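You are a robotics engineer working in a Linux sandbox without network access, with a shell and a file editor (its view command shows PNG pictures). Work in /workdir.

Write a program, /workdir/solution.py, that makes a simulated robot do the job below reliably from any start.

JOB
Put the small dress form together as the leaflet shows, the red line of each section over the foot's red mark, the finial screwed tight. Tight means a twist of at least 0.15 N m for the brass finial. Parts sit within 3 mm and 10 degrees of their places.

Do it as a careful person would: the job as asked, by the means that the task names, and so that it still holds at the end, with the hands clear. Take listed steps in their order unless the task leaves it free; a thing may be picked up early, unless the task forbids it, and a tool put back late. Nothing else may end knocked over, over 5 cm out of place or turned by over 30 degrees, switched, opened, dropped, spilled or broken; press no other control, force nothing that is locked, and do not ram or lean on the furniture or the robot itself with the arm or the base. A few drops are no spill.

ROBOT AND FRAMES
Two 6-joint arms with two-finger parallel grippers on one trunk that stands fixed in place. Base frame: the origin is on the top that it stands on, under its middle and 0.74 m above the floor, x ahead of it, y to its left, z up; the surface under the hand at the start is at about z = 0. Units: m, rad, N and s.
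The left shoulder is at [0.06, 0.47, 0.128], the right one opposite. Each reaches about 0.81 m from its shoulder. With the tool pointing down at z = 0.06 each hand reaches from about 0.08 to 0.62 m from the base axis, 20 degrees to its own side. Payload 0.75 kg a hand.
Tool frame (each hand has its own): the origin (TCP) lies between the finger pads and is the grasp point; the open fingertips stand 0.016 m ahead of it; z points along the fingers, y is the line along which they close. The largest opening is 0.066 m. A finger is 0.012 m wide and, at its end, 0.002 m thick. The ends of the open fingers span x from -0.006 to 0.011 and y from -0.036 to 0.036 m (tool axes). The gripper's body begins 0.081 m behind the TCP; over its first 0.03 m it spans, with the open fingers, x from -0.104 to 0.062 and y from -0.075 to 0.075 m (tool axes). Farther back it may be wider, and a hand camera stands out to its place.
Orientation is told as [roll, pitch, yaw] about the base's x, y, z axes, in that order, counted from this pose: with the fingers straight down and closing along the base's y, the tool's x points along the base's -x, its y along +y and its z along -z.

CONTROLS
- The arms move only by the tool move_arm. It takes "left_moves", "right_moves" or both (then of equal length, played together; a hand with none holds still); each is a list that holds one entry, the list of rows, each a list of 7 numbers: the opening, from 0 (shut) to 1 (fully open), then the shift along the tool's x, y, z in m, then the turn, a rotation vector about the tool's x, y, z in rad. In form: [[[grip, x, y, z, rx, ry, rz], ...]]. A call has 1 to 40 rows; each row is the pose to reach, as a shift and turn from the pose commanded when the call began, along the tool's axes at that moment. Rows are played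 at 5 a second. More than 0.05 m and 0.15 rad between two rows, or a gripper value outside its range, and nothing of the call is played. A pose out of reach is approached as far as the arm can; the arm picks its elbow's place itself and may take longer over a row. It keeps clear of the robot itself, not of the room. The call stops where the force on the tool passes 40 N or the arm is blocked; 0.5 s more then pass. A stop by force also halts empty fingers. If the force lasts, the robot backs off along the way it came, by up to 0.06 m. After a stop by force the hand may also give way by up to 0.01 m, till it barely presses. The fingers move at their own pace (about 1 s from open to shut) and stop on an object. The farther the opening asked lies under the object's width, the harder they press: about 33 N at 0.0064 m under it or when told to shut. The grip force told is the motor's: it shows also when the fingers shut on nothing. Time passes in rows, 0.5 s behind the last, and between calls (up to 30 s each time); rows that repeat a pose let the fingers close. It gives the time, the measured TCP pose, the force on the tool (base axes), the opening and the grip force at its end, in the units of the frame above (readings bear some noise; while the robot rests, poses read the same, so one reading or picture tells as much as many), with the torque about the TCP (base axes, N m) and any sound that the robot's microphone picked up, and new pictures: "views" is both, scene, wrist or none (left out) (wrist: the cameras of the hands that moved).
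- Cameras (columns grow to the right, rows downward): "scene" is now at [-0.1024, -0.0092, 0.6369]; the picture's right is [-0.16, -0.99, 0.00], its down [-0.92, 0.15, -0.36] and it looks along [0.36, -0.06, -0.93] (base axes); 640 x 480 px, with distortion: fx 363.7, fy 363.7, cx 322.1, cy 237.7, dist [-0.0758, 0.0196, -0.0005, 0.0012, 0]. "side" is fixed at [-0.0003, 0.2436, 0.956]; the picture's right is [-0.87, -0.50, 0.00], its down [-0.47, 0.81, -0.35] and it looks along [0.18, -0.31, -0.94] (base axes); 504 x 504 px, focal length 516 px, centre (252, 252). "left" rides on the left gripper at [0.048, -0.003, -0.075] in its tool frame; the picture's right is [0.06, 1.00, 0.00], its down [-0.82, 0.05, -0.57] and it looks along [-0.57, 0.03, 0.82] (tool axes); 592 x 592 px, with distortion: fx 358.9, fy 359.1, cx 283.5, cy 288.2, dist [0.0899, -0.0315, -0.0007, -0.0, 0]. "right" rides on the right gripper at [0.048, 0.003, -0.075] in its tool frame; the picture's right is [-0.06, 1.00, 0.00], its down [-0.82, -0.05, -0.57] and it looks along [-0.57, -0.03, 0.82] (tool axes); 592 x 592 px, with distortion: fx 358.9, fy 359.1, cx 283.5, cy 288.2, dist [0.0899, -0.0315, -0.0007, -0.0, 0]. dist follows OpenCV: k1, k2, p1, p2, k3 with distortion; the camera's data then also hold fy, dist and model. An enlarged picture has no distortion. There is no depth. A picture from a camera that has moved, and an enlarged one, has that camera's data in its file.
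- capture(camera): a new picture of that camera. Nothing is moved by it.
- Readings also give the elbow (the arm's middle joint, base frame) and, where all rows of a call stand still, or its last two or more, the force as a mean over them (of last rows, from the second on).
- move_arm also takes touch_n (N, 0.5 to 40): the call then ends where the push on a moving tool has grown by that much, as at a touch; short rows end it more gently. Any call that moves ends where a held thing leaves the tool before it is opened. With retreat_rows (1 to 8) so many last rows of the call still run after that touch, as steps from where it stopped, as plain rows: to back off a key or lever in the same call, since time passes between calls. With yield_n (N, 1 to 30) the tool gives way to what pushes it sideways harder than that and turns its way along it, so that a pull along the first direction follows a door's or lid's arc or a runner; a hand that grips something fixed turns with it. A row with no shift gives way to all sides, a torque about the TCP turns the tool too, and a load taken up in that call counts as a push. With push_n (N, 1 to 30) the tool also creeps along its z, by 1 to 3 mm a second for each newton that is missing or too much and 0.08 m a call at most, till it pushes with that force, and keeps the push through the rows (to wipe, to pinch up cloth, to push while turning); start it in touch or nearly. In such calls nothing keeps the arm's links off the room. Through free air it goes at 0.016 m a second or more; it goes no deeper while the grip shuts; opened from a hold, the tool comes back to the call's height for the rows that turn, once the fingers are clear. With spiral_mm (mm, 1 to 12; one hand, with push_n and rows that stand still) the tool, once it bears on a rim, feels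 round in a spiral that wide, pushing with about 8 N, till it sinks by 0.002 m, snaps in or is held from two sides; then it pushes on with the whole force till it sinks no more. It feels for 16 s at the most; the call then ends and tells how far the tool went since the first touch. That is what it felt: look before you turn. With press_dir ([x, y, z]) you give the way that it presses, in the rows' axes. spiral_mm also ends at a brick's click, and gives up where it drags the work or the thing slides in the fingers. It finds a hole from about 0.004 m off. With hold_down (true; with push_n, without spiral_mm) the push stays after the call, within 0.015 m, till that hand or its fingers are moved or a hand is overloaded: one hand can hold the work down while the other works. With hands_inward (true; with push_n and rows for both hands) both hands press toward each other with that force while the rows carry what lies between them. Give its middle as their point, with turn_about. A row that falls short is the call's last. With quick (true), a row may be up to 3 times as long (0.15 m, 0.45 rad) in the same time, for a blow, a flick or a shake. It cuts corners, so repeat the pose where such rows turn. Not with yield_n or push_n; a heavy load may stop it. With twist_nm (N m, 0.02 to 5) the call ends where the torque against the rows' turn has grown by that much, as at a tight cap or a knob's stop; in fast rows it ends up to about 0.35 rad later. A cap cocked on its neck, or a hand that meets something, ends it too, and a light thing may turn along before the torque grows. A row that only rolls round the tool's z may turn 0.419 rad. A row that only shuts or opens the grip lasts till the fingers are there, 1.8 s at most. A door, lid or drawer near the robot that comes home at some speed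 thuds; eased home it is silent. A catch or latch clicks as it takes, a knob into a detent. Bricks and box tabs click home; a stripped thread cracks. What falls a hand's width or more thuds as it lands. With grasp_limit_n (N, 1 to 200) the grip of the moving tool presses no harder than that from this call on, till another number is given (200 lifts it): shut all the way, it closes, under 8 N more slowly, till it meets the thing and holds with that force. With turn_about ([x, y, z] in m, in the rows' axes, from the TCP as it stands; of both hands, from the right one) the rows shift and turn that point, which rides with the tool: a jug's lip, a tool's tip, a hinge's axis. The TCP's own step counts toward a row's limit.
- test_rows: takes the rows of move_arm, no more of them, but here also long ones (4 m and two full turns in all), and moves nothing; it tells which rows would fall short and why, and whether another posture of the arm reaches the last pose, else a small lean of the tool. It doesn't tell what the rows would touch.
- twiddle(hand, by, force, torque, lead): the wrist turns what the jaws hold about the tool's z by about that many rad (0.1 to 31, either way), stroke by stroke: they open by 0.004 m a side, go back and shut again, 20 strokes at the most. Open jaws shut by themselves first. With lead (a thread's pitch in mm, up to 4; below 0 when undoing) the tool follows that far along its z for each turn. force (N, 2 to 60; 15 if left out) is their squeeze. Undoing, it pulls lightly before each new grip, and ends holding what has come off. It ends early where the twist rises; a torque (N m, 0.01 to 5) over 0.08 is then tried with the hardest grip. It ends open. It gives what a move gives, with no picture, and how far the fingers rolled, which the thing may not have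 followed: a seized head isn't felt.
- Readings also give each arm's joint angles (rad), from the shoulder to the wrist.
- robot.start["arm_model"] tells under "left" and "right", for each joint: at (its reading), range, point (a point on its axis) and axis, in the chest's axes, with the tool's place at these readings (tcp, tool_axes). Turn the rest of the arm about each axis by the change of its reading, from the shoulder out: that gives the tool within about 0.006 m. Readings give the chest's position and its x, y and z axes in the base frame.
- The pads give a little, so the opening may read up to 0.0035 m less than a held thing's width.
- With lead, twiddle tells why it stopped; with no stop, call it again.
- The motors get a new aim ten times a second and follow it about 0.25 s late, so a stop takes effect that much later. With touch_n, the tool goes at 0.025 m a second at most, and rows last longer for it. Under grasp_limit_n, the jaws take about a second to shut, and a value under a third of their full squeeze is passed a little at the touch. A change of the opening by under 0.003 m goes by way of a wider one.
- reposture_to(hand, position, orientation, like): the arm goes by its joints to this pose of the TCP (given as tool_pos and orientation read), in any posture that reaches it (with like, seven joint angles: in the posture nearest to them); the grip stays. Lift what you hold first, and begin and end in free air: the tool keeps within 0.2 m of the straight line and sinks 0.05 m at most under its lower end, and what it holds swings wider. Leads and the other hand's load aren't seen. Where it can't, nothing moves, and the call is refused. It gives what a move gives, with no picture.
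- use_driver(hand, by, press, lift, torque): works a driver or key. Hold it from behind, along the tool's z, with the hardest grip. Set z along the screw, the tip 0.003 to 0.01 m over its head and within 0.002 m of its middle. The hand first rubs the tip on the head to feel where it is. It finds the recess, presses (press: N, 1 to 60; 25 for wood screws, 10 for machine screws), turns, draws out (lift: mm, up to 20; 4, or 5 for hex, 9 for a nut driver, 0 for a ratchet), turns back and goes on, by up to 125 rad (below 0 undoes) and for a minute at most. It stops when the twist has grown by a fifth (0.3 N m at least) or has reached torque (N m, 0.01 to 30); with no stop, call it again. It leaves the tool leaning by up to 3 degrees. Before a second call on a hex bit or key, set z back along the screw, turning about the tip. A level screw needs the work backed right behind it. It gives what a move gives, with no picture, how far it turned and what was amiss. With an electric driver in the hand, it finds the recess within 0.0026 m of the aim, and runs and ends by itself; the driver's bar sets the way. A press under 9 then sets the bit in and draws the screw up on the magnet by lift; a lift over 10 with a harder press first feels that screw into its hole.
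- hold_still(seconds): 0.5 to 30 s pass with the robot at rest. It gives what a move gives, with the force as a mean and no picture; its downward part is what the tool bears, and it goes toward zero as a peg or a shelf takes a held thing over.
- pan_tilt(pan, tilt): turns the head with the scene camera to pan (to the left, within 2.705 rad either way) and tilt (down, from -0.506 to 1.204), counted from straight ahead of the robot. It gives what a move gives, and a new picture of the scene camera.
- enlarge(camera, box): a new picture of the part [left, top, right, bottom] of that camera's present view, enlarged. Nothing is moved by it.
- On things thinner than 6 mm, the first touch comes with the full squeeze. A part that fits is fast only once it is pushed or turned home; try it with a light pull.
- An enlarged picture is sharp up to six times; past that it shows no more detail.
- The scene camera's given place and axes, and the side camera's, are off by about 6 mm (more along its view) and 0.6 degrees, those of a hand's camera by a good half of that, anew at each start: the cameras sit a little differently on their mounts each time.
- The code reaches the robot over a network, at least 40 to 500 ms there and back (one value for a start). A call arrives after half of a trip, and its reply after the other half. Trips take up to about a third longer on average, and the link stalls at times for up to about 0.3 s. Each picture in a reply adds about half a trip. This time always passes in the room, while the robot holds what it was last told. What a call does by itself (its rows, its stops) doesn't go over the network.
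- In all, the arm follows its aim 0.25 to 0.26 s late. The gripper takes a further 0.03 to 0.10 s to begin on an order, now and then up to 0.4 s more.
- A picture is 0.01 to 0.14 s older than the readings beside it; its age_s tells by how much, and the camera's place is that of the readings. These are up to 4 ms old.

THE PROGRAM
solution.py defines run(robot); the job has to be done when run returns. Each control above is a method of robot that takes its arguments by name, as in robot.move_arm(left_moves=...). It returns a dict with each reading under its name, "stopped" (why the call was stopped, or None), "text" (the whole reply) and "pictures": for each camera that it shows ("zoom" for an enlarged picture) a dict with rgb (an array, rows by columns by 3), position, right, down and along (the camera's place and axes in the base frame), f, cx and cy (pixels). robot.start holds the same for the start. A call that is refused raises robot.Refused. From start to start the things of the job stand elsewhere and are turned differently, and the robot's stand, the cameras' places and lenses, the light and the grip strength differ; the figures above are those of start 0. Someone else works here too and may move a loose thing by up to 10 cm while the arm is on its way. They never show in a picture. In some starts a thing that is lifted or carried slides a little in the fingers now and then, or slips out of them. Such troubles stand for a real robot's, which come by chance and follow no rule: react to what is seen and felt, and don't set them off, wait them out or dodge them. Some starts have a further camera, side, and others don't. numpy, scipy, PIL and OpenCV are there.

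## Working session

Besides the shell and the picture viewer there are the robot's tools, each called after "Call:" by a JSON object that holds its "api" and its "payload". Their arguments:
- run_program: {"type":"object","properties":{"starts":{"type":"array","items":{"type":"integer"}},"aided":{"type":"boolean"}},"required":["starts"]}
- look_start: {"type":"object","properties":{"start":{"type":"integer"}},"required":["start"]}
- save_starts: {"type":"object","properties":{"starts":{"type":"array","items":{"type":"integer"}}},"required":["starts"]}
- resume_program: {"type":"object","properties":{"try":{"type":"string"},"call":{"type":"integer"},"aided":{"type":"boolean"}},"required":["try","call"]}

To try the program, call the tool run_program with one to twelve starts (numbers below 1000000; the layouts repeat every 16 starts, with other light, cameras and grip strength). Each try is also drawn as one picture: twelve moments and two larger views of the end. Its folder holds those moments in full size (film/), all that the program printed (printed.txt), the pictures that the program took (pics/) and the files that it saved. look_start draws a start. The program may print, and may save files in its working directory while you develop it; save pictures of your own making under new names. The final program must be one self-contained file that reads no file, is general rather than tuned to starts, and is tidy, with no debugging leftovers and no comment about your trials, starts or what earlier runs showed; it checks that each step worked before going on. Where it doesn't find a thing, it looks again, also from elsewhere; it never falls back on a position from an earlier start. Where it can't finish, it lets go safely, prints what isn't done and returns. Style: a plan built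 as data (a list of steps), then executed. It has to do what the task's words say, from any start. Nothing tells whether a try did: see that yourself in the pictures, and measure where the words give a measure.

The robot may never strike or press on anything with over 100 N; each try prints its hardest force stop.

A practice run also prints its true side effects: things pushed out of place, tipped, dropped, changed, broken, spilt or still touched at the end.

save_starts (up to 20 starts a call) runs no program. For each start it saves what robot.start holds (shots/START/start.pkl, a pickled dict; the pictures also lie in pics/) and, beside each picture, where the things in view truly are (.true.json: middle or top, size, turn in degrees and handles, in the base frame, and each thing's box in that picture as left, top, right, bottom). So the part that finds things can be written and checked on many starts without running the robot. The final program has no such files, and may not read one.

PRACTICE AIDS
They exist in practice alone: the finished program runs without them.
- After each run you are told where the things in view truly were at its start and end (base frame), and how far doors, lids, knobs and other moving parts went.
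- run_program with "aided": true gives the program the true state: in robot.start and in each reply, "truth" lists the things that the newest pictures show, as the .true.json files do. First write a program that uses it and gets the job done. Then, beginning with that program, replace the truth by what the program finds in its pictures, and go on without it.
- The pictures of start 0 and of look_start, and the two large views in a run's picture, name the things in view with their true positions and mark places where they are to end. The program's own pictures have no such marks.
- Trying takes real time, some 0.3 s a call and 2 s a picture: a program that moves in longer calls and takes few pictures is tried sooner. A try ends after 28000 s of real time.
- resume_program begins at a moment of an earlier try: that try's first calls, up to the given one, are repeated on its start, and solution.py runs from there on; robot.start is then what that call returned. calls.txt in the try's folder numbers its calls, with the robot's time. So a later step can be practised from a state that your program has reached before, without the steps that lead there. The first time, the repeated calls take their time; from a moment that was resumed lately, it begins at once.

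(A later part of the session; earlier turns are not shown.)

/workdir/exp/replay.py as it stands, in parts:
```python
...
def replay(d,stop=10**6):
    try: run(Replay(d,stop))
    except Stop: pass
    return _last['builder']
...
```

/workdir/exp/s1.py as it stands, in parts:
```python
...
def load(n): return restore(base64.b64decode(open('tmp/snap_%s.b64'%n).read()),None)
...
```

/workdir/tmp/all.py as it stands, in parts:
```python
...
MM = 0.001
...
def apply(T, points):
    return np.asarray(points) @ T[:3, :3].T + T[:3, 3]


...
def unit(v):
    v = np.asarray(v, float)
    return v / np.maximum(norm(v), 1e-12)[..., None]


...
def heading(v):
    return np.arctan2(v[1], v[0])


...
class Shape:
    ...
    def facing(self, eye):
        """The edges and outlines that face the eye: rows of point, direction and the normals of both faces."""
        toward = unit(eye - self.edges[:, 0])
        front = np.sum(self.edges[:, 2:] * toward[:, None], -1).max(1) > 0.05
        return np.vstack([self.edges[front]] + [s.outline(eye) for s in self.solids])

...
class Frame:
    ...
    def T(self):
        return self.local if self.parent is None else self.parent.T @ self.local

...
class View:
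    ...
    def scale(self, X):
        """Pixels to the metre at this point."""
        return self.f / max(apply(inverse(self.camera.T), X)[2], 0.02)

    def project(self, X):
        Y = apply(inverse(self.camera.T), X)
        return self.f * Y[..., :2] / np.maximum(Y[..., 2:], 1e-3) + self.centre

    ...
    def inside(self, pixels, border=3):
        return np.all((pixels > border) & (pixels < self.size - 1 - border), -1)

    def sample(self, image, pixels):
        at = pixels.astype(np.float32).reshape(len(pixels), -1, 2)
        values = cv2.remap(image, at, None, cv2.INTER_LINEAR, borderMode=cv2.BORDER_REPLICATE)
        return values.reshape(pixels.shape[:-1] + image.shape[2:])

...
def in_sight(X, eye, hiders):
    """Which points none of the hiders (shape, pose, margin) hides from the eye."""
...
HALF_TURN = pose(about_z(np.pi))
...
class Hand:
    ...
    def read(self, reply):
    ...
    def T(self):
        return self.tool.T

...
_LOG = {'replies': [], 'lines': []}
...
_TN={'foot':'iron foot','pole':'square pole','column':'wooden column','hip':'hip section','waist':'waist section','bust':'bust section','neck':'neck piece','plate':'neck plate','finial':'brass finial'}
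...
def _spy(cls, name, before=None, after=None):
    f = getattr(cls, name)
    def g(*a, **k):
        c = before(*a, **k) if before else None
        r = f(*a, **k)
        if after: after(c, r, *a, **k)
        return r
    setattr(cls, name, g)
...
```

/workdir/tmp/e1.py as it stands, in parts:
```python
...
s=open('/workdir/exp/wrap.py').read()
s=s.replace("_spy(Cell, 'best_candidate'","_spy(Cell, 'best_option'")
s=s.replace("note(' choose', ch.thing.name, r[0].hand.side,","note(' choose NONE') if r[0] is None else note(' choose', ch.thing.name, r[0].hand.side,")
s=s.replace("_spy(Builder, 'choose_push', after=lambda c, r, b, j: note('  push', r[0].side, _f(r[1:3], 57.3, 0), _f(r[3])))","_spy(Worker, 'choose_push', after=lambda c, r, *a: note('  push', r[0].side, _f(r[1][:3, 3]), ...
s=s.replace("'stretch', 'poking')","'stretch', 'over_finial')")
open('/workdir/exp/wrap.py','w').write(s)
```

```bash
cd /workdir; cat src/p_form.py src/z_plan.py; cat exp/wrap.py
```

```text
# ---------------------------------------------------------------- the dress form

TIGHT = 0.15  # N m
AWKWARD = 0.85  # the cost of a hold above which the stand is better moved
STROKE = 2.75  # rad of the last joint, either way


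@dataclass
class Joint:
    """A part, what it goes onto, and the heights on that at which its underside enters and comes to rest."""
    part: str
    base: str
    entry: float
    seat: float

    @property
    def run(self):
        return self.entry - self.seat

    @property
    def rise(self):
        """How high over its seat the part is brought before it is lined up."""
        return self.run + (11 if self.part == "finial" else 20) * MM


POLE = Joint("pole", "foot", 40 * MM, 10 * MM)
COLUMN, HIP, WAIST, BUST, NECK, PLATE, FINIAL = (
    Joint(part, "pole", SHAPES["pole"].height, seat * MM) for part, seat in
    [("column", 34), ("hip", 70), ("waist", 120), ("bust", 162), ("neck", 233), ("plate", 253), ("finial", 262)])


class Builder(Worker):
    def __init__(self, robot):
        super().__init__(robot)
        self.foot, self.pole = self.cell.foot, self.cell.pole
        self.entered, self.pushed_by, self.pushed_for = None, np.zeros(3), None

    def seats(self, joint):
        return [self.things[joint.base].T @ pose(about_z(k * np.pi / 2), UP * joint.seat) for k in range(4)]

    def goals(self, joint):
        """The poses in which the part sits right."""
        return [T for T in self.seats(joint) if not len(SHAPES[joint.part].red) or T[:3, 0] @ self.foot.T[:3, 0] > 0.7]

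    def nearest_goal(self, joint):
        return min(self.goals(joint), key=lambda goal: apart(goal, self.things[joint.part].T))

    def height_on(self, joint, play=3.5 * MM):
        """How high over its seat the part is, or None if it isn't in line with it."""
        miss = inverse(self.nearest_goal(joint)) @ self.things[joint.part].T
        if norm(miss[:2, 3]) < play and norm(turn_of(miss[:3, :3])) < 12 * DEG:
            return miss[2, 3]

    def seated(self, joint):
        thing, height = self.things[joint.part], self.height_on(joint)
        return thing.found and thing.parent is self.things[joint.base] and height is not None and abs(height) < 2.5 * MM

    def pin_on(self, joint, down):
        """Takes in that the part is on its base, to within their play, and perhaps all the way down."""
        thing, goal = self.things[joint.part], self.nearest_goal(joint)
        self.belief.pin(thing, self.things[joint.base], goal, [0.4 * MM, 0.4 * MM, 0.3 * MM if down else 1],
                        np.array([0.9, 0.9, 2.5]) * DEG, thing.T)

    def loosen_stand(self, amount):
        """Allows for the foot having slid and the pole having rocked in it."""
        foot, pole = self.foot, self.pole
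        self.belief.loosen(foot, np.array([1, 1, 0.02]) * amount * MM, np.array([0.02, 0.02, 0.7]) * amount * DEG, foot.T)
        if pole.parent is foot:
            self.belief.loosen(pole, 0.1 * MM, np.array([0.25, 0.25, 1]) * amount * DEG, foot.T @ pose(None, UP * 0.04))

    def stack(self):
        return self.cell.riding_on(self.foot)

    def line_up(self, hand, joint, from_head):
        """Measures the held part and what it goes onto."""
        cell, base = self.cell, self.things[joint.base]
        views = [self.check_hold(hand)]
        if from_head:
            views.append(cell.close_up(hand.held.middle, apply(base.T, UP * (joint.entry - 25 * MM))))
        seen = []
        for view in views:
            seen.append(cell.sight(view, base))
            cell.look(view, [t for t in self.stack() if t is not base] + [hand.held] * (view.camera is cell.scene))
        if False in seen and True not in seen and from_head:
            raise Trouble(f"the {base.name} isn't where it was")

    def bring_over(self, hand, joint, yaw=0.0):
        """Brings the held part just over its entry. Returns the tool's pose as a function of its height over the seat."""
        thing, base = hand.held, self.things[joint.base]
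        hold, room = Hold(hand, inverse(thing.local), hand.width), Room(self.cell, hand)
        options = cheapest([(hold.strain(goal, joint.rise) + apart(goal, thing.T), goal) for goal in self.goals(joint)],
                           lambda goal: hold.risk(room, shifted(goal, UP * 5 * MM), joint.rise - 5 * MM), 4)
        if not options:
            raise Trouble(f"the {thing.name} can't be fitted as it is held")
        seat = inverse(base.T) @ options[0][1] @ pose(about_z(yaw))

        def tool_at(height):
            return base.T @ shifted(seat, UP * height) @ inverse(thing.local)

        self.travel(hand, tool_at(joint.rise))
        self.line_up(hand, joint, from_head=True)
        hand.settle(tool_at(joint.run + 8 * MM), 2 * MM, 2, thing.local[:3, 3], [1, 1, 0.5])
        self.line_up(hand, joint, from_head=joint.part == "pole")
        hand.settle(tool_at(joint.run + 4 * MM), 0.8 * MM, 5, thing.local[:3, 3], [1, 1, 0.3])
        return tool_at

    def slide_on(self, hand, joint):
        """Threads the held part, turned a little either way if it catches, and takes it down to its seat."""
        inside = max(joint.run - 20 * MM, 0)
        for yaw in (0, 6 * DEG, -6 * DEG):
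            tool_at = self.bring_over(hand, joint, yaw)
            self.entered = joint
            hand.glide(tool_at(inside), 0.15, free=False)
            self.loosen_stand(1)
            self.line_up(hand, joint, from_head=False)
            height = self.height_on(joint, 5 * MM)
            if height is not None and height < inside + 4.5 * MM:
                break
            hand.glide(shifted(hand.T, UP * 30 * MM))
            self.entered = None
        else:
            raise Trouble(f"the {joint.part} doesn't go on")
        self.pin_on(joint, down=False)
        for _ in range(2):
            height = (inverse(self.nearest_goal(joint)) @ hand.held.T)[2, 3]
            if height > 1.5 * MM:
                hand.glide(tool_at(-0.5 * MM), 0.3, free=False)
        self.let_go(hand, self.things[joint.base])
        self.entered = None

    def check_seat(self, hand, joint):
        """Raises unless the part that the hand has let go shows on its seat."""
        cell, thing = self.cell, self.things[joint.part]
        self.pin_on(joint, down=True)
        self.belief.loosen(thing, np.array([0.3, 0.3, 2]) * MM, 1 * DEG, thing.T)
        self.loosen_stand(2)
        near = cell.sight(cell.capture(hand), thing)
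        self.withdraw(hand)
        view = cell.close_up(thing.middle, apply(self.things[joint.base].T, UP * joint.seat))
        cell.look(view, [other for other in self.stack() if other is not thing])
        if not cell.sight(view, thing) and not near:
            self.belief.attach(thing, None)
            thing.found = False
        if not self.seated(joint):
            raise Trouble(f"the {thing.name} doesn't sit on its place")
        self.pin_on(joint, down=True)

    def find_on_base(self, joint):
        """Looks whether a part that was lost has come to rest on its base."""
        thing, base = self.things[joint.part], self.things[joint.base]
        view, fits = self.cell.close_up(*(apply(base.T, UP * z) for z in (joint.seat, joint.entry + thing.shape.height))), []
        self.loosen_stand(2)
        self.cell.look(view, self.stack())
        hiders = self.cell.hiders(view, thing)
        heights = np.unique(np.maximum(joint.run - np.array([0, 3.5 * MM, 7 * MM, 12 * MM, joint.run]), 0))
        for seat, height in itertools.product(self.seats(joint), heights):
            T = shifted(seat, UP * height)
            sighting = view.fit(thing.shape, T, T, scatter(T, 1.5 * MM, 4 * DEG, T), hiders)
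            fits.append((likeness(view, thing, sighting, hiders) - 0.05 * (height > 0), T))
        score, T = max(fits, key=lambda fit: fit[0])
        if score > 0.55:
            self.belief.put(thing, T, base)
            self.belief.loosen(thing, 1.5 * MM, 4 * DEG, T)
            thing.found, thing.front = True, 0.0
            self.cell.sight(view, thing)

    def locate(self, joint):
        thing = self.things[joint.part]
        if not thing.found and norm((thing.middle - self.foot.middle)[:2]) < 60 * MM:
            self.find_on_base(joint)
        self.check_table()
        if not thing.found:
            self.search(thing)
        self.confirm_front(thing)

    def awkwardness(self, joint, shift=0.0):
        """The cost of the best hold that has room to fit the part, were the stand shifted."""
        poses = {thing.name: shifted(thing.T, shift) if thing in self.stack() else None for thing in self.cell.found()}
        chooser = Chooser(self.cell, self.things[joint.part], **poses)
        options = sorted(chooser.givings([shifted(self.goals(joint)[0], shift)], joint.rise), key=lambda option: option[0])
        return next((cost for cost, hold, goal in options if cost == np.inf or chooser.risk(hold, goal, joint.rise) < 3), np.inf)

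    def bring_within_reach(self, joint):
        """Pushes the foot a little where the part is hard to fit otherwise, minding the parts that come later."""
        def gain(shift):
            cost = self.awkwardness(joint, shift) if norm(self.pushed_by + shift) < 43 * MM else np.inf
            if cost >= now:
                return np.inf
            later = [self.awkwardness(other, shift) for other in (WAIST, BUST, FINIAL) if other.seat > joint.seat]
            return cost + np.minimum(later, 4).sum() + norm(shift) / 0.07

        now, before = self.awkwardness(joint), self.foot.middle
        if now == np.inf or now > AWKWARD and self.pushed_for is not joint and norm(self.pushed_by) < 20 * MM:
            self.pushed_for = joint
            try:
                self.push(self.foot, gain)
            finally:
                self.pushed_by += self.foot.middle - before

    def fetch(self, joint):
        """Takes the part in a hold that can fit it, putting it down between holds as needed. Returns the hand."""
        thing = self.things[joint.part]
        self.bring_within_reach(joint)
        for fair in (3.5, 5, 7, np.inf, np.inf):
            lift = Chooser.LIFT if thing.parent is None else (self.nearest_goal(joint) - thing.T)[2, 3] + joint.rise
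            chooser = Chooser(self.cell, thing, lift)
            hold, spot = chooser.choose(self.goals(joint), joint.rise, fair)
            if hold is None:
                self.make_room(thing)
            else:
                self.pick(hold, thing, lift)
                if spot is None:
                    return hold.hand
                self.set_down(hold.hand, spot)
                self.withdraw(hold.hand)
            self.locate(joint)
        raise Trouble(f"no good hold on the {thing.name} was reached")

    def fit(self, joint):
        self.locate(joint)
        if not self.seated(joint):
            hand = self.fetch(joint)
            self.slide_on(hand, joint)
            self.check_seat(hand, joint)

    def start_thread(self, hand, joint):
        """Sets the held finial on the stud with a light push."""
        thing = hand.held
        if angle_between(thing.T[:3, 2], -hand.T[:3, 2]) > 6 * DEG:
            raise Trouble(f"the {thing.name} sits askew in the fingers")
        for _ in range(3):
            tool_at = self.bring_over(hand, joint)
            hand.glide(tool_at(joint.run - 6 * MM), 0.15, free=False)
            self.loosen_stand(1)
            self.line_up(hand, joint, from_head=False)
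            height = self.height_on(joint, 2.5 * MM)
            if height is not None and height < joint.run - 2.2 * MM:
                break
            hand.glide(shifted(hand.T, UP * 14 * MM))
        else:
            raise Trouble(f"the {thing.name} doesn't go on")
        self.pin_on(joint, down=False)
        self.belief.attach(thing, self.pole)
        hand.held = None

    def over_finial(self, hand, joint):
        """The tool's pose, at its present roll, for gripping the finial on the stud."""
        T = self.things[joint.part].T
        return pose(swing(hand.T[:3, 2], -self.pole.T[:3, 2]) @ hand.T[:3, :3], apply(T, UP * 21 * MM))

    def grip_anew(self, hand, joint, roll=-STROKE):
        """Opens, rolls back, makes sure that the finial is on the stud and between the fingers, and shuts."""
        thing = self.things[joint.part]
        hand.open_to(40 * MM)
        hand.roll_to(roll)
        self.loosen_stand(1)
        self.belief.loosen(thing, np.array([0.2, 0.2, 1]) * MM, 0.5 * DEG, thing.T)
        if thing in self.cell.look(self.cell.capture(hand), self.stack()) or self.height_on(joint) is None:
            raise Trouble(f"the {thing.name} isn't on the stud")
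        hand.settle(self.over_finial(hand, joint), 1.8 * MM, 3, weights=[1, 1, 0.7])
        hand.open_to(0)
        if not 20 * MM < hand.width < 28.5 * MM:
            raise Trouble(f"the fingers closed to {hand.width / MM:.0f} mm on the {thing.name}")

    def run_down(self, hand, joint):
        """Turns the finial stroke by stroke till it begins to resist."""
        for _ in range(14):
            if hand.roll_to(STROKE, 1.5 * MM, twist_nm=0.12):
                return
            self.things[joint.part].nudge(np.r_[-UP * 0.9 * MM, 0, 0, 0])
            self.grip_anew(hand, joint)
        raise Trouble(f"the {joint.part} doesn't take on the thread")

    def tighten(self, hand, joint):
        """Turns on in small steps, bearing down so that the foot holds, till the twist is well over what is asked."""
        before, twists, width = self.foot.T, [0.1, 0.1], hand.width
        for step in range(14):
            more = np.clip(3 * (1.7 * TIGHT - twists[-1]), 0.15, 0.3)
            slipped = twists[-1] < twists[-2] - 0.04 or abs(hand.width - width) > 0.5 * MM
            regrip = slipped or hand.linkage.read[5] + more > STROKE
            if regrip:
                self.grip_anew(hand, joint)
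                width = hand.width
            hand.roll_to(hand.linkage.read[5] + more, 3 * MM * (regrip or step == 0), 0.08)
            twists.append(hand.twist())
            self.loosen_stand(4)
            self.cell.look(self.cell.capture(hand), self.stack())
            if np.mean(twists[-2:]) > 1.45 * TIGHT or angle_between(before[:3, 0], self.foot.T[:3, 0]) > 8 * DEG:
                break
        if np.mean(sorted(twists)[-2:]) < 1.2 * TIGHT:
            raise Trouble(f"the {joint.part} took a twist of only {max(twists):.2f} N m")

    def red_line_errors(self):
        """By how much each section's red line is turned from the foot's mark."""
        return [heading(self.foot.T[:3, :3].T @ thing.T[:3, 0]) for thing in self.stack()[1:] if len(thing.shape.red)]

    def turn_back(self, hand, joint):
        """Tightening turns the form through the play of its square holes. This brings the red line back over the mark."""
        self.grip_anew(hand, joint, hand.linkage.read[5].clip(-STROKE + 0.5, STROKE))
        hand.roll_to(hand.linkage.read[5] + np.clip(np.mean(self.red_line_errors()), -8 * DEG, 0), 0, 0.05)
        self.loosen_stand(4)

    def screw_on(self, joint):
        thing = self.things[joint.part]
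        self.locate(joint)
        if thing.parent is self.pole and self.height_on(joint) is not None:
            hold = Chooser(self.cell, thing, 0).from_above()
            hand = hold.hand
            self.approach(hold, thing)
            self.grip_anew(hand, joint)
        else:
            hand = self.fetch(joint)
            self.start_thread(hand, joint)
        self.run_down(hand, joint)
        self.tighten(hand, joint)
        self.turn_back(hand, joint)
        self.let_go(hand)
        self.check_seat(hand, joint)

    def recover(self):
        """Gets both hands empty and clear: a part that is on its way down stays there, another is put back."""
        entered, self.entered = self.entered, None
        for hand in self.hands:
            if hand.held and not entered:
                with suppress(Trouble):
                    self.put_back(hand)
            thing = hand.held
            if thing or hand.grip == 0 or any(norm(t.middle - hand.T[:3, 3]) < 25 * MM for t in self.cell.found()):
                with suppress(Trouble):
                    self.let_go(hand)
            for _ in range(3):
                with suppress(Trouble):
                    self.withdraw(hand)
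            if thing:
                thing.found = False


# ---------------------------------------------------------------- the plan

@dataclass
class Step:
    title: str
    skill: Callable
    arguments: tuple = ()


PLAN = [
    Step("clear the view", Builder.clear_view),
    Step("look over the table", Builder.survey),
    Step("learn the left arm's errors", Builder.calibrate, ("left",)),
    Step("learn the right arm's errors", Builder.calibrate, ("right",)),
    Step("stand the pole in the foot", Builder.fit, (POLE,)),
    Step("slide on the column", Builder.fit, (COLUMN,)),
    Step("slide on the hip section", Builder.fit, (HIP,)),
    Step("slide on the waist section", Builder.fit, (WAIST,)),
    Step("slide on the bust section", Builder.fit, (BUST,)),
    Step("slide on the neck piece", Builder.fit, (NECK,)),
    Step("slide on the neck plate", Builder.fit, (PLATE,)),
    Step("screw the finial on", Builder.screw_on, (FINIAL,)),
]
ATTEMPTS = 7


def carry_out(builder, step):
    for _ in range(ATTEMPTS):
        try:
            step.skill(builder, *step.arguments)
            return True
        except Trouble as trouble:
            print(f"Trying to {step.title}: {trouble}.")
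            builder.recover()
    return False


def run(robot):
    builder = Builder(robot)
    for number, step in enumerate(PLAN):
        if not carry_out(builder, step):
            print("Not done: " + "; ".join(left.title for left in PLAN[number:]) + ".")
            return
    print("The dress form is put together.")


# ================================================================ development only
import pickle, time, traceback, sys
_LOG = {'replies': [], 'lines': []}
_T0 = time.time()
_TN={'foot':'iron foot','pole':'square pole','column':'wooden column','hip':'hip section','waist':'waist section','bust':'bust section','neck':'neck piece','plate':'neck plate','finial':'brass finial'}
def note(*a):
    _LOG['lines'].append('%3d ' % len(_LOG['replies']) + ' '.join(str(x) for x in a))
def _strip(r):
    return {k: ({c: {a: b for a, b in p.items() if a != 'rgb'} for c, p in v.items()} if k == 'pictures' else v) for k, v in r.items()}
def _f(v, s=1000, d=1): return '(' + ' '.join('%.*f' % (d, x * s) for x in np.ravel(v)) + ')'
def _tw(t): return _f(t[:3]) + _f(t[3:], 57.3)
class Recorder:
    def __init__(s, robot):
        s._r, s.start, s.Refused = robot, robot.start, robot.Refused
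        _LOG['start'] = _strip(robot.start)
    def __getattr__(s, name):
        def call(**k):
            try: r = getattr(s._r, name)(**k)
            except s.Refused as e:
                _LOG['replies'].append((name, k, {'refused': str(e)})); note(name, 'REFUSED', e); raise
            _LOG['replies'].append((name, k, _strip(r)))
            if r.get('stopped'): note(name, 'STOPPED', r['stopped'])
            if 'sound' in r.get('text', '').lower(): note('SOUND', [l for l in r['text'].split('\n') if 'sound' in l.lower()])
            return r
        return call
def _spy(cls, name, before=None, after=None):
    f = getattr(cls, name)
    def g(*a, **k):
        c = before(*a, **k) if before else None
        r = f(*a, **k)
        if after: after(c, r, *a, **k)
        return r
    setattr(cls, name, g)
_last = {}
def _fit_after(c, r, *a, **k): _last.setdefault('fits', []).append(r)
_spy(View, 'fit', after=_fit_after)
def _sight_before(cell, view, thing, *a, **k):
    _last['fits'] = []; return inverse(view.camera.T) @ thing.T, cell.belief.doubt(thing, view.camera, thing.shape.middle)
def _sight_after(c, r, cell, view, thing, *a, **k):
    if _last['fits']:
        b = max(_last['fits'], key=lambda s: s.share); M = pose(None, thing.shape.middle)
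        note('   see', 'scene' if view.camera is cell.scene else 'hand', thing.name, r, '%.2f n%d d%.1f' % (b.share, b.count, c[1] * 1000) + (' first %.2f' % _last['fits'][0].share if len(_last['fits']) > 1 else ''), _tw(twist_between(view.camera.T @ c[0] @ M, (thing.T if r else b.T) @ M)))
_spy(Cell, 'sight', _sight_before, _sight_after)
_spy(Cell, 'find', after=lambda c, r, cell, view, t: note('  find', t.name, t.found, _f(t.middle, d=0), 'tilt %.0f' % (angle_between(t.T[:3, 2], UP) / DEG)))
_spy(Cell, 'best_option', after=lambda c, r, cell, view, t: note('   cand', t.name, '%.2f' % r[0]))
def _follow_after(c, r, hand, lines, *a, **k):
    note('  move', hand.side, len(lines), 'to', _f(hand.T[:3, 3], d=0), 'err', _tw(twist_between(hand.shoulder.T @ tool_pose(lines[-1][-1]) @ hand.tool.local, hand.T)), 'F', _f(_LOG['replies'][-1][2][hand.side + '_ft_force'], 1, 0))
_spy(Hand, 'follow', after=_follow_after)
_spy(Hand, 'open_to', after=lambda c, r, hand, w: note('  grip', hand.side, '%.1f -> %.1f' % (w * 1000, hand.width * 1000)))
_spy(Chooser, 'choose', after=lambda c, r, ch, *a, **k: note(' choose NONE') if r[0] is None else note(' choose', ch.thing.name, r[0].hand.side, 'angle %.0f' % (np.degrees(np.arccos(-r[0].grasp[2, 2])) * np.sign(1e-9 - r[0].grasp[2, 0])), _f(r[0].grasp[:3, 3]), 'direct' if r[1] is None else _f(r[1][:3, 3], d=0)))
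for _c in (Worker, Builder):
    for _n in list(vars(_c)):
        if callable(vars(_c)[_n]) and _n not in ('__init__', 'travel', 'viewpoints', 'goals', 'seats', 'nearest_goal', 'height_on', 'pin_on', 'stack', 'loosen_stand', 'seated', 'view_from', 'withdraw', 'confirm_front', 'check_hold', 'locate', 'awkwardness', 'red_line_errors', 'over_finial') and not isinstance(vars(_c)[_n], (staticmethod, type)):
            _spy(_c, _n, before=lambda self, *a, _n=_n, **k: (_last.update(builder=self), note(_n.upper(), *[getattr(x, 'name', getattr(x, 'side', getattr(x, 'part', ''))) for x in a], '%.0fs' % (time.time() - _T0))))
for _s in PLAN: _s.skill = getattr(Builder, _s.skill.__name__)
_spy(Builder, 'height_on', after=lambda c, r, b, j, *a: b.things[j.part].parent is not None and note('  height', j.part, _tw(twist_between(b.nearest_goal(j), b.things[j.part].T))))
_spy(Worker, 'choose_push', after=lambda c, r, *a: note('  push', r[0].side, _f(r[1][:3, 3]), _f(r[1][:3, 2], 1), _f(r[2])))
_spy(Hand, 'twist', after=lambda c, r, h: note('  twist %.3f' % r, 'q5 %.2f' % h.linkage.read[5], _f(h.T[:3, 3])))
_spy(Hand, 'roll_to', after=lambda c, r, h, *a, **k: note('  roll', r, 'q5 %.2f' % h.linkage.read[5], _f(h.T[:3, 3])))
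_spy(Cell, 'check_front', after=lambda c, r, cell, v, t, h: t.front < 40 and note('   front', t.name, '%.0f' % t.front))
_spy(Builder, 'red_line_errors', after=lambda c, r, b: note('  red lines', _f(r, 57.3)))
_spy(Builder, 'awkwardness', after=lambda c, r, b, j, s=None: s is None and note('  awkward', j.part, '%.2f' % r))
_init = Trouble.__init__
Trouble.__init__ = lambda self, *a: (note('TROUBLE', *a), _init(self, *a))[1]
_run = run
def run(robot):
    try: _run(Recorder(robot))
    except Exception as e:
        note(traceback.format_exc()); print('EXC', repr(e)[:300])
        if (type(robot).__name__ == 'Replay'): raise
    finally:
        if not (type(robot).__name__ == 'Replay'):
            open('notes.txt', 'w').write('\n'.join(_LOG['lines']) + '\n'); pickle.dump(_LOG, open('log.pkl', 'wb'))
            print('calls', len(_LOG['replies']), 'real %.0fs' % (time.time() - _T0), 'cpu %.0fs' % time.process_time(), 'troubles', sum('TROUBLE' in l for l in _LOG['lines']))
# ---- snapshots for resume_program
import io, base64, zlib
def _statics():
    d = {('shape', k): v for k, v in SHAPES.items()}
    d.update({('cls', k): v for k, v in globals().items() if isinstance(v, type) and v.__module__ == __name__})
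    d.update({('looks', k): v for k, v in LOOKS.items()})
    return d
def snapshot(b):
    ids = {id(v): k for k, v in _statics().items()}; ids[id(b.cell.robot)] = ('robot', '')
    class P(pickle.Pickler):
        def persistent_id(s, o): return ids.get(id(o))
    lens = b.cell.lens
    if lens: b.cell.lens = dict(lens, rgb=np.zeros(lens['rgb'].shape[:2] + (0,), np.uint8))
    f = io.BytesIO(); P(f).dump(b); b.cell.lens = lens
    return zlib.compress(f.getvalue())
def restore(blob, robot):
    st = _statics(); st['robot', ''] = robot
    class U(pickle.Unpickler):
        def persistent_load(s, k): return st[tuple(k)]
    b = U(io.BytesIO(zlib.decompress(blob))).load(); _last['builder'] = b
    b.__dict__.setdefault('pushed_by', np.zeros(3)); b.__dict__.setdefault('pushed_for', None)
    b.cell.__dict__.setdefault('random', np.random.default_rng(0))
    return b
_carry = carry_out
def carry_out(builder, step):
    _LOG.setdefault('snaps', {})[PLAN.index(step)] = (len(_LOG['replies']), snapshot(builder))
    return _carry(builder, step)
```

```bash
cd /workdir; cat exp/lib.py; cat tools_n.sh mkres.sh; cat exp/c1.py; cat exp/l2.py; ls runs; ls runs/018; ls shots
```

```text
# common development helpers
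exec(open('exp/replay.py').read())
import time
def snap(run,step):
    L=pickle.load(open('runs/%s/log.pkl'%run,'rb')); return restore(L['snaps'][step][1],None)
def explain(room,q,opening,load=None):
    hand=room.hand; out=[]
    for name,(shape,T,m) in zip('upper fore wrist body f1 f2'.split(),hand.pieces(q,opening)):
        X=apply(T,shape.cloud); d,i=room.tree.query(X); k=d.argmin()
        out.append('%s %.0f@%s h%.0f'%(name,(d[k]-m)*1000,_f(room.tree.data[i[k]],d=0),min(99,(room.height(X)-m)*1000)))
    return ' | '.join(out)
def resume(run,step,stop):
    """the present code from the snapshot of a step, on the logged replies up to call stop"""
    d='runs/'+run; R=Replay(d,stop); n,blob=R.log['snaps'][step]
    for nm,kk,r in R.log['replies'][:n]:
        for c in r.get('pictures',{}): R.files.remove(next(f for f in R.files if f.endswith(c+'.png')))
    R.n=n; _LOG['replies'][:]=[None]*n; _LOG['lines'].clear(); b=restore(blob,Recorder(R)); _last['R']=R
    try:
        for s in PLAN[step:]: _carry(b,s)
    except Stop: pass
    return b
def truth_at(run,n):
    """the newest truth of each thing up to call n"""
    L=pickle.load(open('runs/%s/log.pkl'%run,'rb')); out={}
    for r in [L['start']]+[x[2] for x in L['replies'][:n]]:
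        t=r.get('truth') or []
        for e in (t if isinstance(t,list) else t.values()): out[e.get('name')]=e
    return out
def desc(h): return '%s%d/%d'%(h.hand.side[0],np.round(np.degrees(np.arccos(-h.grasp[2,2]))*np.sign(-h.grasp[2,0]+1e-9)),round(h.shakiness/.8))
def pics(run):
    L=pickle.load(open('runs/%s/log.pkl'%run,'rb')); files=sorted(glob.glob('runs/%s/pics/[0-9]*.png'%run)); out={}
    for n,r in enumerate([L['start']]+[x[2] for x in L['replies']]):
        for c,p in r.get('pictures',{}).items(): f=next(f for f in files if f.endswith(c+'.png')); files.remove(f); out[n]=f
    return out
#!/bin/sh
# notes of run $1 between calls $2 and $3, leaving out sightings of things other than those matching $4
awk -v a=$2 -v b=$3 '$1>=a && $1<=b' runs/$1/notes.txt | awk -v k="${4:-zzz}" '!/ see / || $4 ~ k' | cut -c1-135
#!/bin/sh
# usage: mkres.sh snap.b64 exp.py  : builds a solution that restores the snapshot and calls experiment(builder)
export LC_ALL=C
{ cat src/*.py exp/wrap.py; echo "_SNAP = '$(cat $1)'"; cat $2; cat <<'E2'

def _run(robot):
    experiment(restore(base64.b64decode(_SNAP), robot))
E2
} > solution.py
python -m py_compile solution.py
exec(open("exp/lib.py").read())
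class Cam: pass
res={}
for d in sorted(glob.glob('runs/01[168]_*')+glob.glob('shots/*')):
    k=int(d.split('start')[-1].split('/')[-1]); L=layout(k); row=[]
    for cam in ('scene','left','right'):
        f=d+'/pics/000_%s.png'%cam
        if not os.path.exists(f): continue
        p=loadpic(f); c=Cam(); c.T=told_pose(p); v=View(p,c)
        g=np.stack(np.meshgrid(np.arange(0,.6,.01),np.arange(-.33,.33,.01),[0]),-1).reshape(-1,3); px=v.project(g); ok=v.inside(px)
        ok&=in_sight(g,v.eye,[(SHAPES[n],true_pose(n,L[n]),.012) for n in L])
        s=np.log(cv2.GaussianBlur(v.rgb.astype(np.float32),(0,0),1)+8); s=v.sample(s,px[ok]); s=np.c_[s.mean(1),s[:,0]-s[:,1],s[:,1]-s[:,2]]; s=s[s[:,0]>4.1]
        row.append('%s %s n%d'%(cam[0],_f(np.median(s,0),1,2),len(s))); res[d,cam]=np.median(s,0)
    print(d,*row)
pickle.dump(res,open('tmp/casts.pkl','wb'))
import pickle,sys,numpy as np
run=sys.argv[1]; L=pickle.load(open('runs/%s/log.pkl'%run,'rb'))
for n in map(int,sys.argv[2:]):
    nm,k,r=L['replies'][n-1]
    print(n,nm,{a:(np.round(np.array(b)[0][[-2,-1]],4).tolist(),len(b[0])) if 'moves' in a else b for a,b in k.items()})
    side='left' if 'left_moves' in k else 'right'
    print('   ',r['text'].split('\n')[0][:200]); print('   ',*[(a[len(side)+1:],np.round(r[a],3).tolist()) for a in r if a.startswith(side) and a[len(side)+1:] in('tool_pos','orientation','ft_force','torque','joint angles')])
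002_start1
003_start9
004_start1
005_start7
006_start13
007_start13
007_start21
007_start41
007_start59
007_start78
007_start83
008_start1
008_start11
009_start11
010_start11
010_start18
010_start20
010_start23
011_start11
011_start16
011_start17
011_start18
011_start20
011_start22
011_start23
011_start26
012_start16
013_start16
014_start1
015_start16
016_start32
016_start33
016_start34
016_start35
016_start38
016_start40
016_start41
016_start42
016_start44
016_start45
017_start33
017_start34
018_start43
018_start46
018_start47
018_start48
018_start50
018_start52
018_start54
018_start55
018_start56
018_start57
018_start58
018_start61
0
1
10
11
12
13
14
15
2
3
4
5
6
7
8
9ls: cannot access 'runs/018': No such file or directory
```

```bash
cd /workdir; cat exp/replay.py; cp -r src old/src_ctx6; ls exp; python - <<'E'
import pickle
L=pickle.load(open('runs/018_start57/log.pkl','rb'))
print(L['start']['truth'][:3])
E
```

```text
# usage: R=replay('runs/xxx',stop=N)  -> runs the present source on the logged replies up to call N; builder in _last['builder']
import sys,glob,json,pickle,os; sys.path.insert(0,'/workdir')
_src=''.join(open(f).read() for f in sorted(glob.glob('/workdir/src/*.py')))
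if os.environ.get('OLD'): _src=open(os.environ['OLD']+'/solution.py').read()
else: _src+=(open(os.environ['EXTRA']).read() if os.environ.get('EXTRA') else '')+open('/workdir/exp/wrap.py').read()
open('/workdir/tmp/all.py','w').write(_src); exec(compile(_src,'/workdir/tmp/all.py','exec'))
exec('from tools_m'+open('/workdir/exp/dev.py').read().split('from tools_m')[1])
class Stop(BaseException): pass
class Replay:
    class Refused(Exception): pass
    def __init__(s,d,stop):
        s.d,s.stop,s.n=d,stop,0; s.log=pickle.load(open(d+'/log.pkl','rb')); s.files=sorted(glob.glob(d+'/pics/[0-9]*.png')); s.start=s.fill(s.log['start'],0)
    def fill(s,r,n):
        for c,p in r.get('pictures',{}).items(): f=next(f for f in s.files if f.endswith(c+'.png')); s.files.remove(f); p['rgb']=cv2.imread(f)[:,:,::-1].copy(); s.last=f
        return r
    def __getattr__(s,name):
        def call(**k):
            if s.n>=min(s.stop,len(s.log['replies'])): raise Stop
            nm,kk,r=s.log['replies'][s.n]; s.n+=1
            if nm!=name or k.keys()!=kk.keys(): print('DIVERGED at',s.n,nm,name); raise Stop
            if 'refused' in r: s.skipped=s.__dict__.get('skipped',0)+1; raise s.Refused(r['refused'])
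            return s.fill(r,s.n-s.__dict__.get('skipped',0))
        return call
VIEWS=[]
_spy(View,'__init__',after=lambda c,r,v,*a:(VIEWS.append(v),VIEWS.__delitem__(slice(0,-4))))
def replay(d,stop=10**6):
    try: run(Replay(d,stop))
    except Stop: pass
    return _last['builder']
def overlay(b,view,s=1):
    c=b.cell; im=None
    for t in c.found(): im=draw(view,[(t.shape,t.T)],c.hiders(view,t),s,im=im)
    return im
a1.py
an.py
base.py
c1.py
cal1.py
cal2.py
cal3.py
cal4.py
dev.py
e1.py
e2.py
e3.py
e4.py
k2.py
k3.py
k4.py
k5.py
k6.py
kin.py
l.py
l2.py
l3.py
l4.py
lib.py
r1.py
r2.py
r3.py
r4.py
r5.py
r6.py
replay.py
s1.py
s2.py
s3.py
s4.py
s5.py
s6.py
s7.py
shapes0.py
snap.py
t1.py
t2.py
t3.py
t4.py
t5.py
t6.py
wrap.py
x_free.py
x_keep.py
x_screw1.py
x_screw2.py
x_screw3.py
[{'name': 'iron foot', 'centre': [0.193, 0.003, 0.02], 'size': [0.116, 0.116, 0.04], 'yaw': -92.0, 'tilt': 0, 'foot_top_z': [0.0, 0.04]}, {'name': 'square pole', 'centre': [0.155, -0.239, 0.028], 'size': [0.034, 0.034, 0.273], 'yaw': 88.0, 'tilt': 90, 'foot_top_z': [0.011, 0.045]}, {'name': 'wooden column', 'centre': [0.179, 0.112, 0.018], 'size': [0.032, 0.032, 0.036], 'yaw': 7.0, 'tilt': 0, 'foot_top_z': [0.0, 0.036]}]
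```

```bash
cd /workdir; export LC_ALL=C OMP_NUM_THREADS=1; ls runs/018_start57; cat > exp/v1.py <<'E'
import sys; run=sys.argv[1]
exec(open("exp/lib.py").read())
DATA=[]; TR={}
def strip(view,shape,T,hiders):
    X = apply(T, shape.red[:, 0]); facing = np.sum(shape.red[:, 2] @ T[:3, :3].T * unit(view.eye - X), 1)
    shown = np.flatnonzero((facing > 0.2) & view.inside(view.project(X)))
    shown = shown[in_sight(X[shown], view.eye, [(shape, T, -0.3 * MM), *hiders])]
    if not len(shown): return None
    px=view.project(X[shown, None] + np.outer(np.arange(-9,9.1,1.5), T[:3, 0]) * MM)
    return facing[shown], view.sample(view.shades,px), view.scale(X.mean(0))/1000
L=pickle.load(open('runs/%s/log.pkl'%run,'rb'))
def before(cell,view,thing,hiders):
    n=len(_LOG['replies']); tr=None
    for r in ([L['start']]+[x[2] for x in L['replies'][:n]])[::-1]:
        tr=next((e for e in r.get('truth') or [] if e['name']==_TN[thing.name]),None)
        if tr: break
    sign=np.cos(np.radians(tr['yaw'])-heading(thing.T[:3,0]))
    A,B=thing.T,thing.T@HALF_TURN
    if sign<0: A,B=B,A
    DATA.append((run,n,thing.name,view.camera is cell.scene,abs(sign),strip(view,thing.shape,A,hiders),strip(view,thing.shape,B,hiders)))
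_spy(Cell,'check_front',before=before)
try: replay('runs/'+run,int(sys.argv[2]))
finally: pickle.dump(DATA,open('tmp/votes_%s.pkl'%run,'wb')); print(run,len(DATA),len(_LOG['replies']))
E
(for s in 57 48 43 61 54; do OLD=runs/018_start$s python exp/v1.py 018_start$s 170; done > tmp/v1a.txt 2>&1 &) ; (for s in 55 58 46 56 47; do OLD=runs/018_start$s python exp/v1.py 018_start$s 170; done > tmp/v1b.txt 2>&1 &); sleep 45; cat tmp/v1?.txt
```

```text
calls.txt
film
film.png
log.pkl
notes.txt
pics
printed.txt
solution.py
Traceback (most recent call last):
  File "/workdir/exp/v1.py", line 11, in <module>
    L=pickle.load(open('runs/%s/log.pkl'%run,'rb'))
                  ~~~~^^^^^^^^^^^^^^^^^^^^^^^^^^^^
FileNotFoundError: [Errno 2] No such file or directory: 'runs/<function run at 0x7f00aba2f9c0>/log.pkl'
Traceback (most recent call last):
  File "/workdir/exp/v1.py", line 11, in <module>
    L=pickle.load(open('runs/%s/log.pkl'%run,'rb'))
                  ~~~~^^^^^^^^^^^^^^^^^^^^^^^^^^^^
FileNotFoundError: [Errno 2] No such file or directory: 'runs/<function run at 0x7f824c5ff9c0>/log.pkl'
Traceback (most recent call last):
  File "/workdir/exp/v1.py", line 11, in <module>
    L=pickle.load(open('runs/%s/log.pkl'%run,'rb'))
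                  ~~~~^^^^^^^^^^^^^^^^^^^^^^^^^^^^
FileNotFoundError: [Errno 2] No such file or directory: 'runs/<function run at 0x7fae8ab639c0>/log.pkl'
Traceback (most recent call last):
  File "/workdir/exp/v1.py", line 11, in <module>
    L=pickle.load(open('runs/%s/log.pkl'%run,'rb'))
                  ~~~~^^^^^^^^^^^^^^^^^^^^^^^^^^^^
FileNotFoundError: [Errno 2] No such file or directory: 'runs/<function run at 0x7fc03182f9c0>/log.pkl'
Traceback (most recent call last):
  File "/workdir/exp/v1.py", line 11, in <module>
    L=pickle.load(open('runs/%s/log.pkl'%run,'rb'))
                  ~~~~^^^^^^^^^^^^^^^^^^^^^^^^^^^^
FileNotFoundError: [Errno 2] No such file or directory: 'runs/<function run at 0x7fb3477439c0>/log.pkl'
Traceback (most recent call last):
  File "/workdir/exp/v1.py", line 11, in <module>
    L=pickle.load(open('runs/%s/log.pkl'%run,'rb'))
                  ~~~~^^^^^^^^^^^^^^^^^^^^^^^^^^^^
FileNotFoundError: [Errno 2] No such file or directory: 'runs/<function run at 0x7fdb7bd7f9c0>/log.pkl'
Traceback (most recent call last):
  File "/workdir/exp/v1.py", line 11, in <module>
    L=pickle.load(open('runs/%s/log.pkl'%run,'rb'))
                  ~~~~^^^^^^^^^^^^^^^^^^^^^^^^^^^^
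FileNotFoundError: [Errno 2] No such file or directory: 'runs/<function run at 0x7f1c7f5339c0>/log.pkl'
Traceback (most recent call last):
  File "/workdir/exp/v1.py", line 11, in <module>
    L=pickle.load(open('runs/%s/log.pkl'%run,'rb'))
                  ~~~~^^^^^^^^^^^^^^^^^^^^^^^^^^^^
FileNotFoundError: [Errno 2] No such file or directory: 'runs/<function run at 0x7f2d64fa39c0>/log.pkl'
Traceback (most recent call last):
  File "/workdir/exp/v1.py", line 11, in <module>
    L=pickle.load(open('runs/%s/log.pkl'%run,'rb'))
                  ~~~~^^^^^^^^^^^^^^^^^^^^^^^^^^^^
FileNotFoundError: [Errno 2] No such file or directory: 'runs/<function run at 0x7f84b283f9c0>/log.pkl'
Traceback (most recent call last):
  File "/workdir/exp/v1.py", line 11, in <module>
    L=pickle.load(open('runs/%s/log.pkl'%run,'rb'))
                  ~~~~^^^^^^^^^^^^^^^^^^^^^^^^^^^^
FileNotFoundError: [Errno 2] No such file or directory: 'runs/<function run at 0x7ff461c939c0>/log.pkl'
```

```bash
cd /workdir; export LC_ALL=C OMP_NUM_THREADS=1; python - <<'E'
import pickle,numpy as np
r=pickle.load(open('tmp/casts.pkl','rb'))
ds=sorted({k[0] for k in r})
for d in ds:
    print(d.replace('runs/','').ljust(14),*[ '%5.2f %5.2f %5.2f |'%tuple(r.get((d,c),[0,0,0])) for c in ('scene','left','right')])
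E
```

```text
011_start11     4.81 -0.03  0.07 |  4.97  0.04  0.12 |  5.07  0.02  0.09 |
011_start16     5.07 -0.04 -0.00 |  4.86 -0.03 -0.00 |  5.02 -0.02  0.01 |
011_start17     4.84  0.01  0.08 |  4.88 -0.02  0.06 |  5.12 -0.00  0.07 |
011_start18     4.96 -0.03  0.06 |  4.83 -0.01  0.14 |  4.86 -0.01  0.08 |
011_start20     4.78  0.01  0.06 |  4.89 -0.01  0.05 |  4.86 -0.00  0.04 |
011_start22     5.24 -0.06 -0.01 |  4.93 -0.09 -0.01 |  4.98 -0.05  0.00 |
011_start23     5.15  0.02  0.06 |  5.25 -0.03  0.03 |  5.03 -0.01  0.05 |
011_start26     4.94 -0.00  0.09 |  4.86 -0.03  0.04 |  5.01 -0.02  0.05 |
016_start32     4.89 -0.07  0.00 |  4.79 -0.03  0.03 |  4.87 -0.04  0.01 |
016_start33     5.02 -0.03  0.08 |  5.18  0.00  0.10 |  5.06 -0.01  0.09 |
016_start34     5.22  0.02  0.10 |  5.10  0.08  0.10 |  5.06 -0.00  0.10 |
016_start35     4.96 -0.06 -0.02 |  4.86 -0.06  0.01 |  5.15 -0.08 -0.03 |
016_start38     5.00  0.03  0.09 |  4.99  0.08  0.13 |  4.81  0.05  0.09 |
016_start40     4.87 -0.07  0.01 |  4.81 -0.06  0.02 |  4.81 -0.08  0.02 |
016_start41     4.95 -0.05  0.05 |  4.84  0.00  0.08 |  4.93 -0.06  0.04 |
016_start42     4.98  0.02  0.12 |  5.25  0.03  0.09 |  5.09  0.01  0.10 |
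016_start44     4.88 -0.07  0.02 |  5.03 -0.03  0.03 |  4.92 -0.07  0.02 |
016_start45     5.09 -0.04  0.05 |  5.00 -0.05  0.03 |  4.85 -0.03  0.03 |
018_start43     4.86 -0.02  0.07 |  5.25 -0.02  0.06 |  5.27 -0.03  0.09 |
018_start46     4.93 -0.04 -0.01 |  4.92  0.01  0.03 |  4.84 -0.01 -0.00 |
018_start47     4.85 -0.01  0.08 |  4.86  0.00  0.11 |  4.86 -0.03  0.06 |
018_start48     4.95 -0.03  0.04 |  4.82 -0.02  0.03 |  4.87  0.01  0.04 |
018_start50     4.91  0.18  0.16 |  5.10 -0.00  0.08 |  4.99  0.06  0.10 |
018_start52     5.04 -0.04  0.06 |  5.19 -0.01  0.07 |  5.08 -0.02  0.06 |
018_start54     4.89  0.01  0.12 |  4.98  0.01  0.11 |  4.92 -0.01  0.09 |
018_start55     4.92 -0.03 -0.00 |  4.95 -0.04 -0.00 |  4.74 -0.06  0.00 |
018_start56     4.93 -0.06  0.03 |  4.95 -0.05  0.05 |  5.18 -0.02  0.06 |
018_start57     4.99 -0.03  0.07 |  4.87 -0.01  0.06 |  4.80 -0.03  0.07 |
018_start58     4.97  0.02  0.12 |  4.84  0.01  0.10 |  5.05  0.01  0.12 |
018_start61     4.76  0.00  0.05 |  4.76 -0.01  0.06 |  4.71  0.01  0.05 |
shots/0         4.86  0.05  0.10 |  4.88  0.01  0.03 |  4.98  0.02  0.07 |
shots/1         4.92 -0.04  0.03 |  5.12 -0.02  0.05 |  5.09 -0.05  0.04 |
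shots/10        4.89 -0.04  0.03 |  5.03 -0.00  0.05 |  5.07  0.07  0.10 |
shots/11        4.81 -0.03  0.07 |  4.97  0.04  0.12 |  5.07  0.02  0.09 |
shots/12        5.05  0.01  0.13 |  5.28 -0.01  0.09 |  5.06 -0.01  0.13 |
shots/13        4.92  0.01  0.06 |  4.94 -0.08  0.00 |  4.86 -0.08 -0.00 |
shots/14        4.95  0.09  0.13 |  4.94  0.04  0.11 |  4.97  0.02  0.11 |
shots/15        4.89 -0.01  0.07 |  4.88 -0.00  0.08 |  4.84 -0.04  0.06 |
shots/2         4.83 -0.02  0.07 |  4.88 -0.09  0.03 |  4.84 -0.04  0.05 |
shots/3         4.91 -0.01  0.08 |  4.74  0.04  0.10 |  5.16  0.03  0.07 |
shots/4         4.89 -0.07 -0.01 |  4.82 -0.03  0.01 |  4.88  0.03  0.03 |
shots/5         4.72 -0.04 -0.01 |  4.96 -0.01  0.05 |  4.77 -0.04  0.02 |
shots/6         4.84  0.01  0.08 |  4.95 -0.02  0.05 |  4.82  0.03  0.10 |
shots/7         4.93  0.00  0.03 |  5.06 -0.03  0.04 |  4.65 -0.03  0.02 |
shots/8         4.98  0.02  0.05 |  4.82  0.03  0.06 |  5.08  0.03  0.07 |
shots/9         5.05 -0.03  0.06 |  4.91  0.02  0.08 |  5.08 -0.00  0.06 |
```

```bash
cd /workdir; export LC_ALL=C OMP_NUM_THREADS=1; sed -i 's/^import sys; run=sys.argv\[1\]//; s/^DATA=\[\]; TR={}/DATA=[]; run=sys.argv[1]; _r=replay/' exp/v1.py; sed -i "s/^DATA=\[\]; run=sys.argv\[1\]; _r=replay/DATA=[]; RUN=sys.argv[1]/; s/%run/%RUN/g; s/(run,n,/(RUN,n,/; s/'+run/'+RUN/; s/print(run/print(RUN/" exp/v1.py; cat exp/v1.py | tail -16
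(for s in 57 48 43 61 54; do OLD=runs/018_start$s python exp/v1.py 018_start$s 170; done > tmp/v1a.txt 2>&1 &) ; (for s in 55 58 46 56 47; do OLD=runs/018_start$s python exp/v1.py 018_start$s 170; done > tmp/v1b.txt 2>&1 &); sleep 100; cat tmp/v1?.txt
```

```text
    if not len(shown): return None
    px=view.project(X[shown, None] + np.outer(np.arange(-9,9.1,1.5), T[:3, 0]) * MM)
    return facing[shown], view.sample(view.shades,px), view.scale(X.mean(0))/1000
L=pickle.load(open('runs/%s/log.pkl'%RUN,'rb'))
def before(cell,view,thing,hiders):
    n=len(_LOG['replies']); tr=None
    for r in ([L['start']]+[x[2] for x in L['replies'][:n]])[::-1]:
        tr=next((e for e in r.get('truth') or [] if e['name']==_TN[thing.name]),None)
        if tr: break
    sign=np.cos(np.radians(tr['yaw'])-heading(thing.T[:3,0]))
    A,B=thing.T,thing.T@HALF_TURN
    if sign<0: A,B=B,A
    DATA.append((RUN,n,thing.name,view.camera is cell.scene,abs(sign),strip(view,thing.shape,A,hiders),strip(view,thing.shape,B,hiders)))
_spy(Cell,'check_front',before=before)
try: replay('runs/'+RUN,int(sys.argv[2]))
finally: pickle.dump(DATA,open('tmp/votes_%s.pkl'%RUN,'wb')); print(RUN,len(DATA),len(_LOG['replies']))
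018_start57 81 170
018_start55 77 170
```

View /workdir/runs/018_start50/pics/000_scene.png

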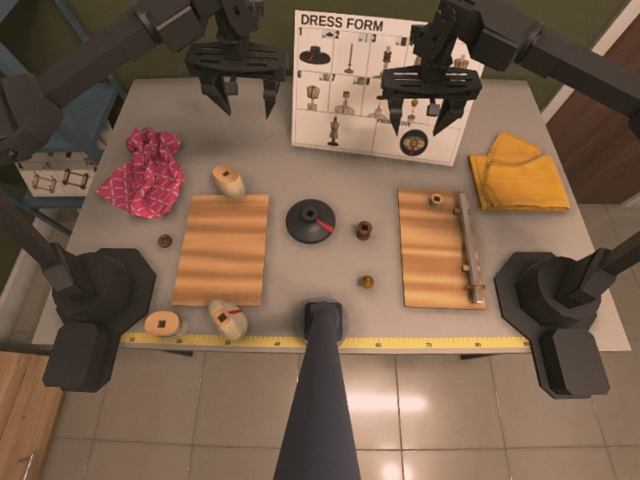

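```bash
cd /workdir; export LC_ALL=C OMP_NUM_THREADS=1; cat tmp/v1?.txt; pgrep -af v1.py; ls tmp/votes_*; diff -rq src old/src_ctx6
```

```text
018_start57 81 170
Trying to slide on the hip section: the left hand is held up.
018_start48 81 170
018_start43 79 170
Trying to slide on the hip section: there is no room to take the hip.
018_start61 71 170
018_start54 76 170
018_start55 77 170
018_start58 70 170
Trying to slide on the column: the column isn't where it was.
018_start46 59 170
018_start56 65 170
Trying to slide on the column: the column isn't where it was.
018_start47 60 170
tmp/votes_018_start43.pkl
tmp/votes_018_start46.pkl
tmp/votes_018_start47.pkl
tmp/votes_018_start48.pkl
tmp/votes_018_start54.pkl
tmp/votes_018_start55.pkl
tmp/votes_018_start56.pkl
tmp/votes_018_start57.pkl
tmp/votes_018_start58.pkl
tmp/votes_018_start61.pkl
```

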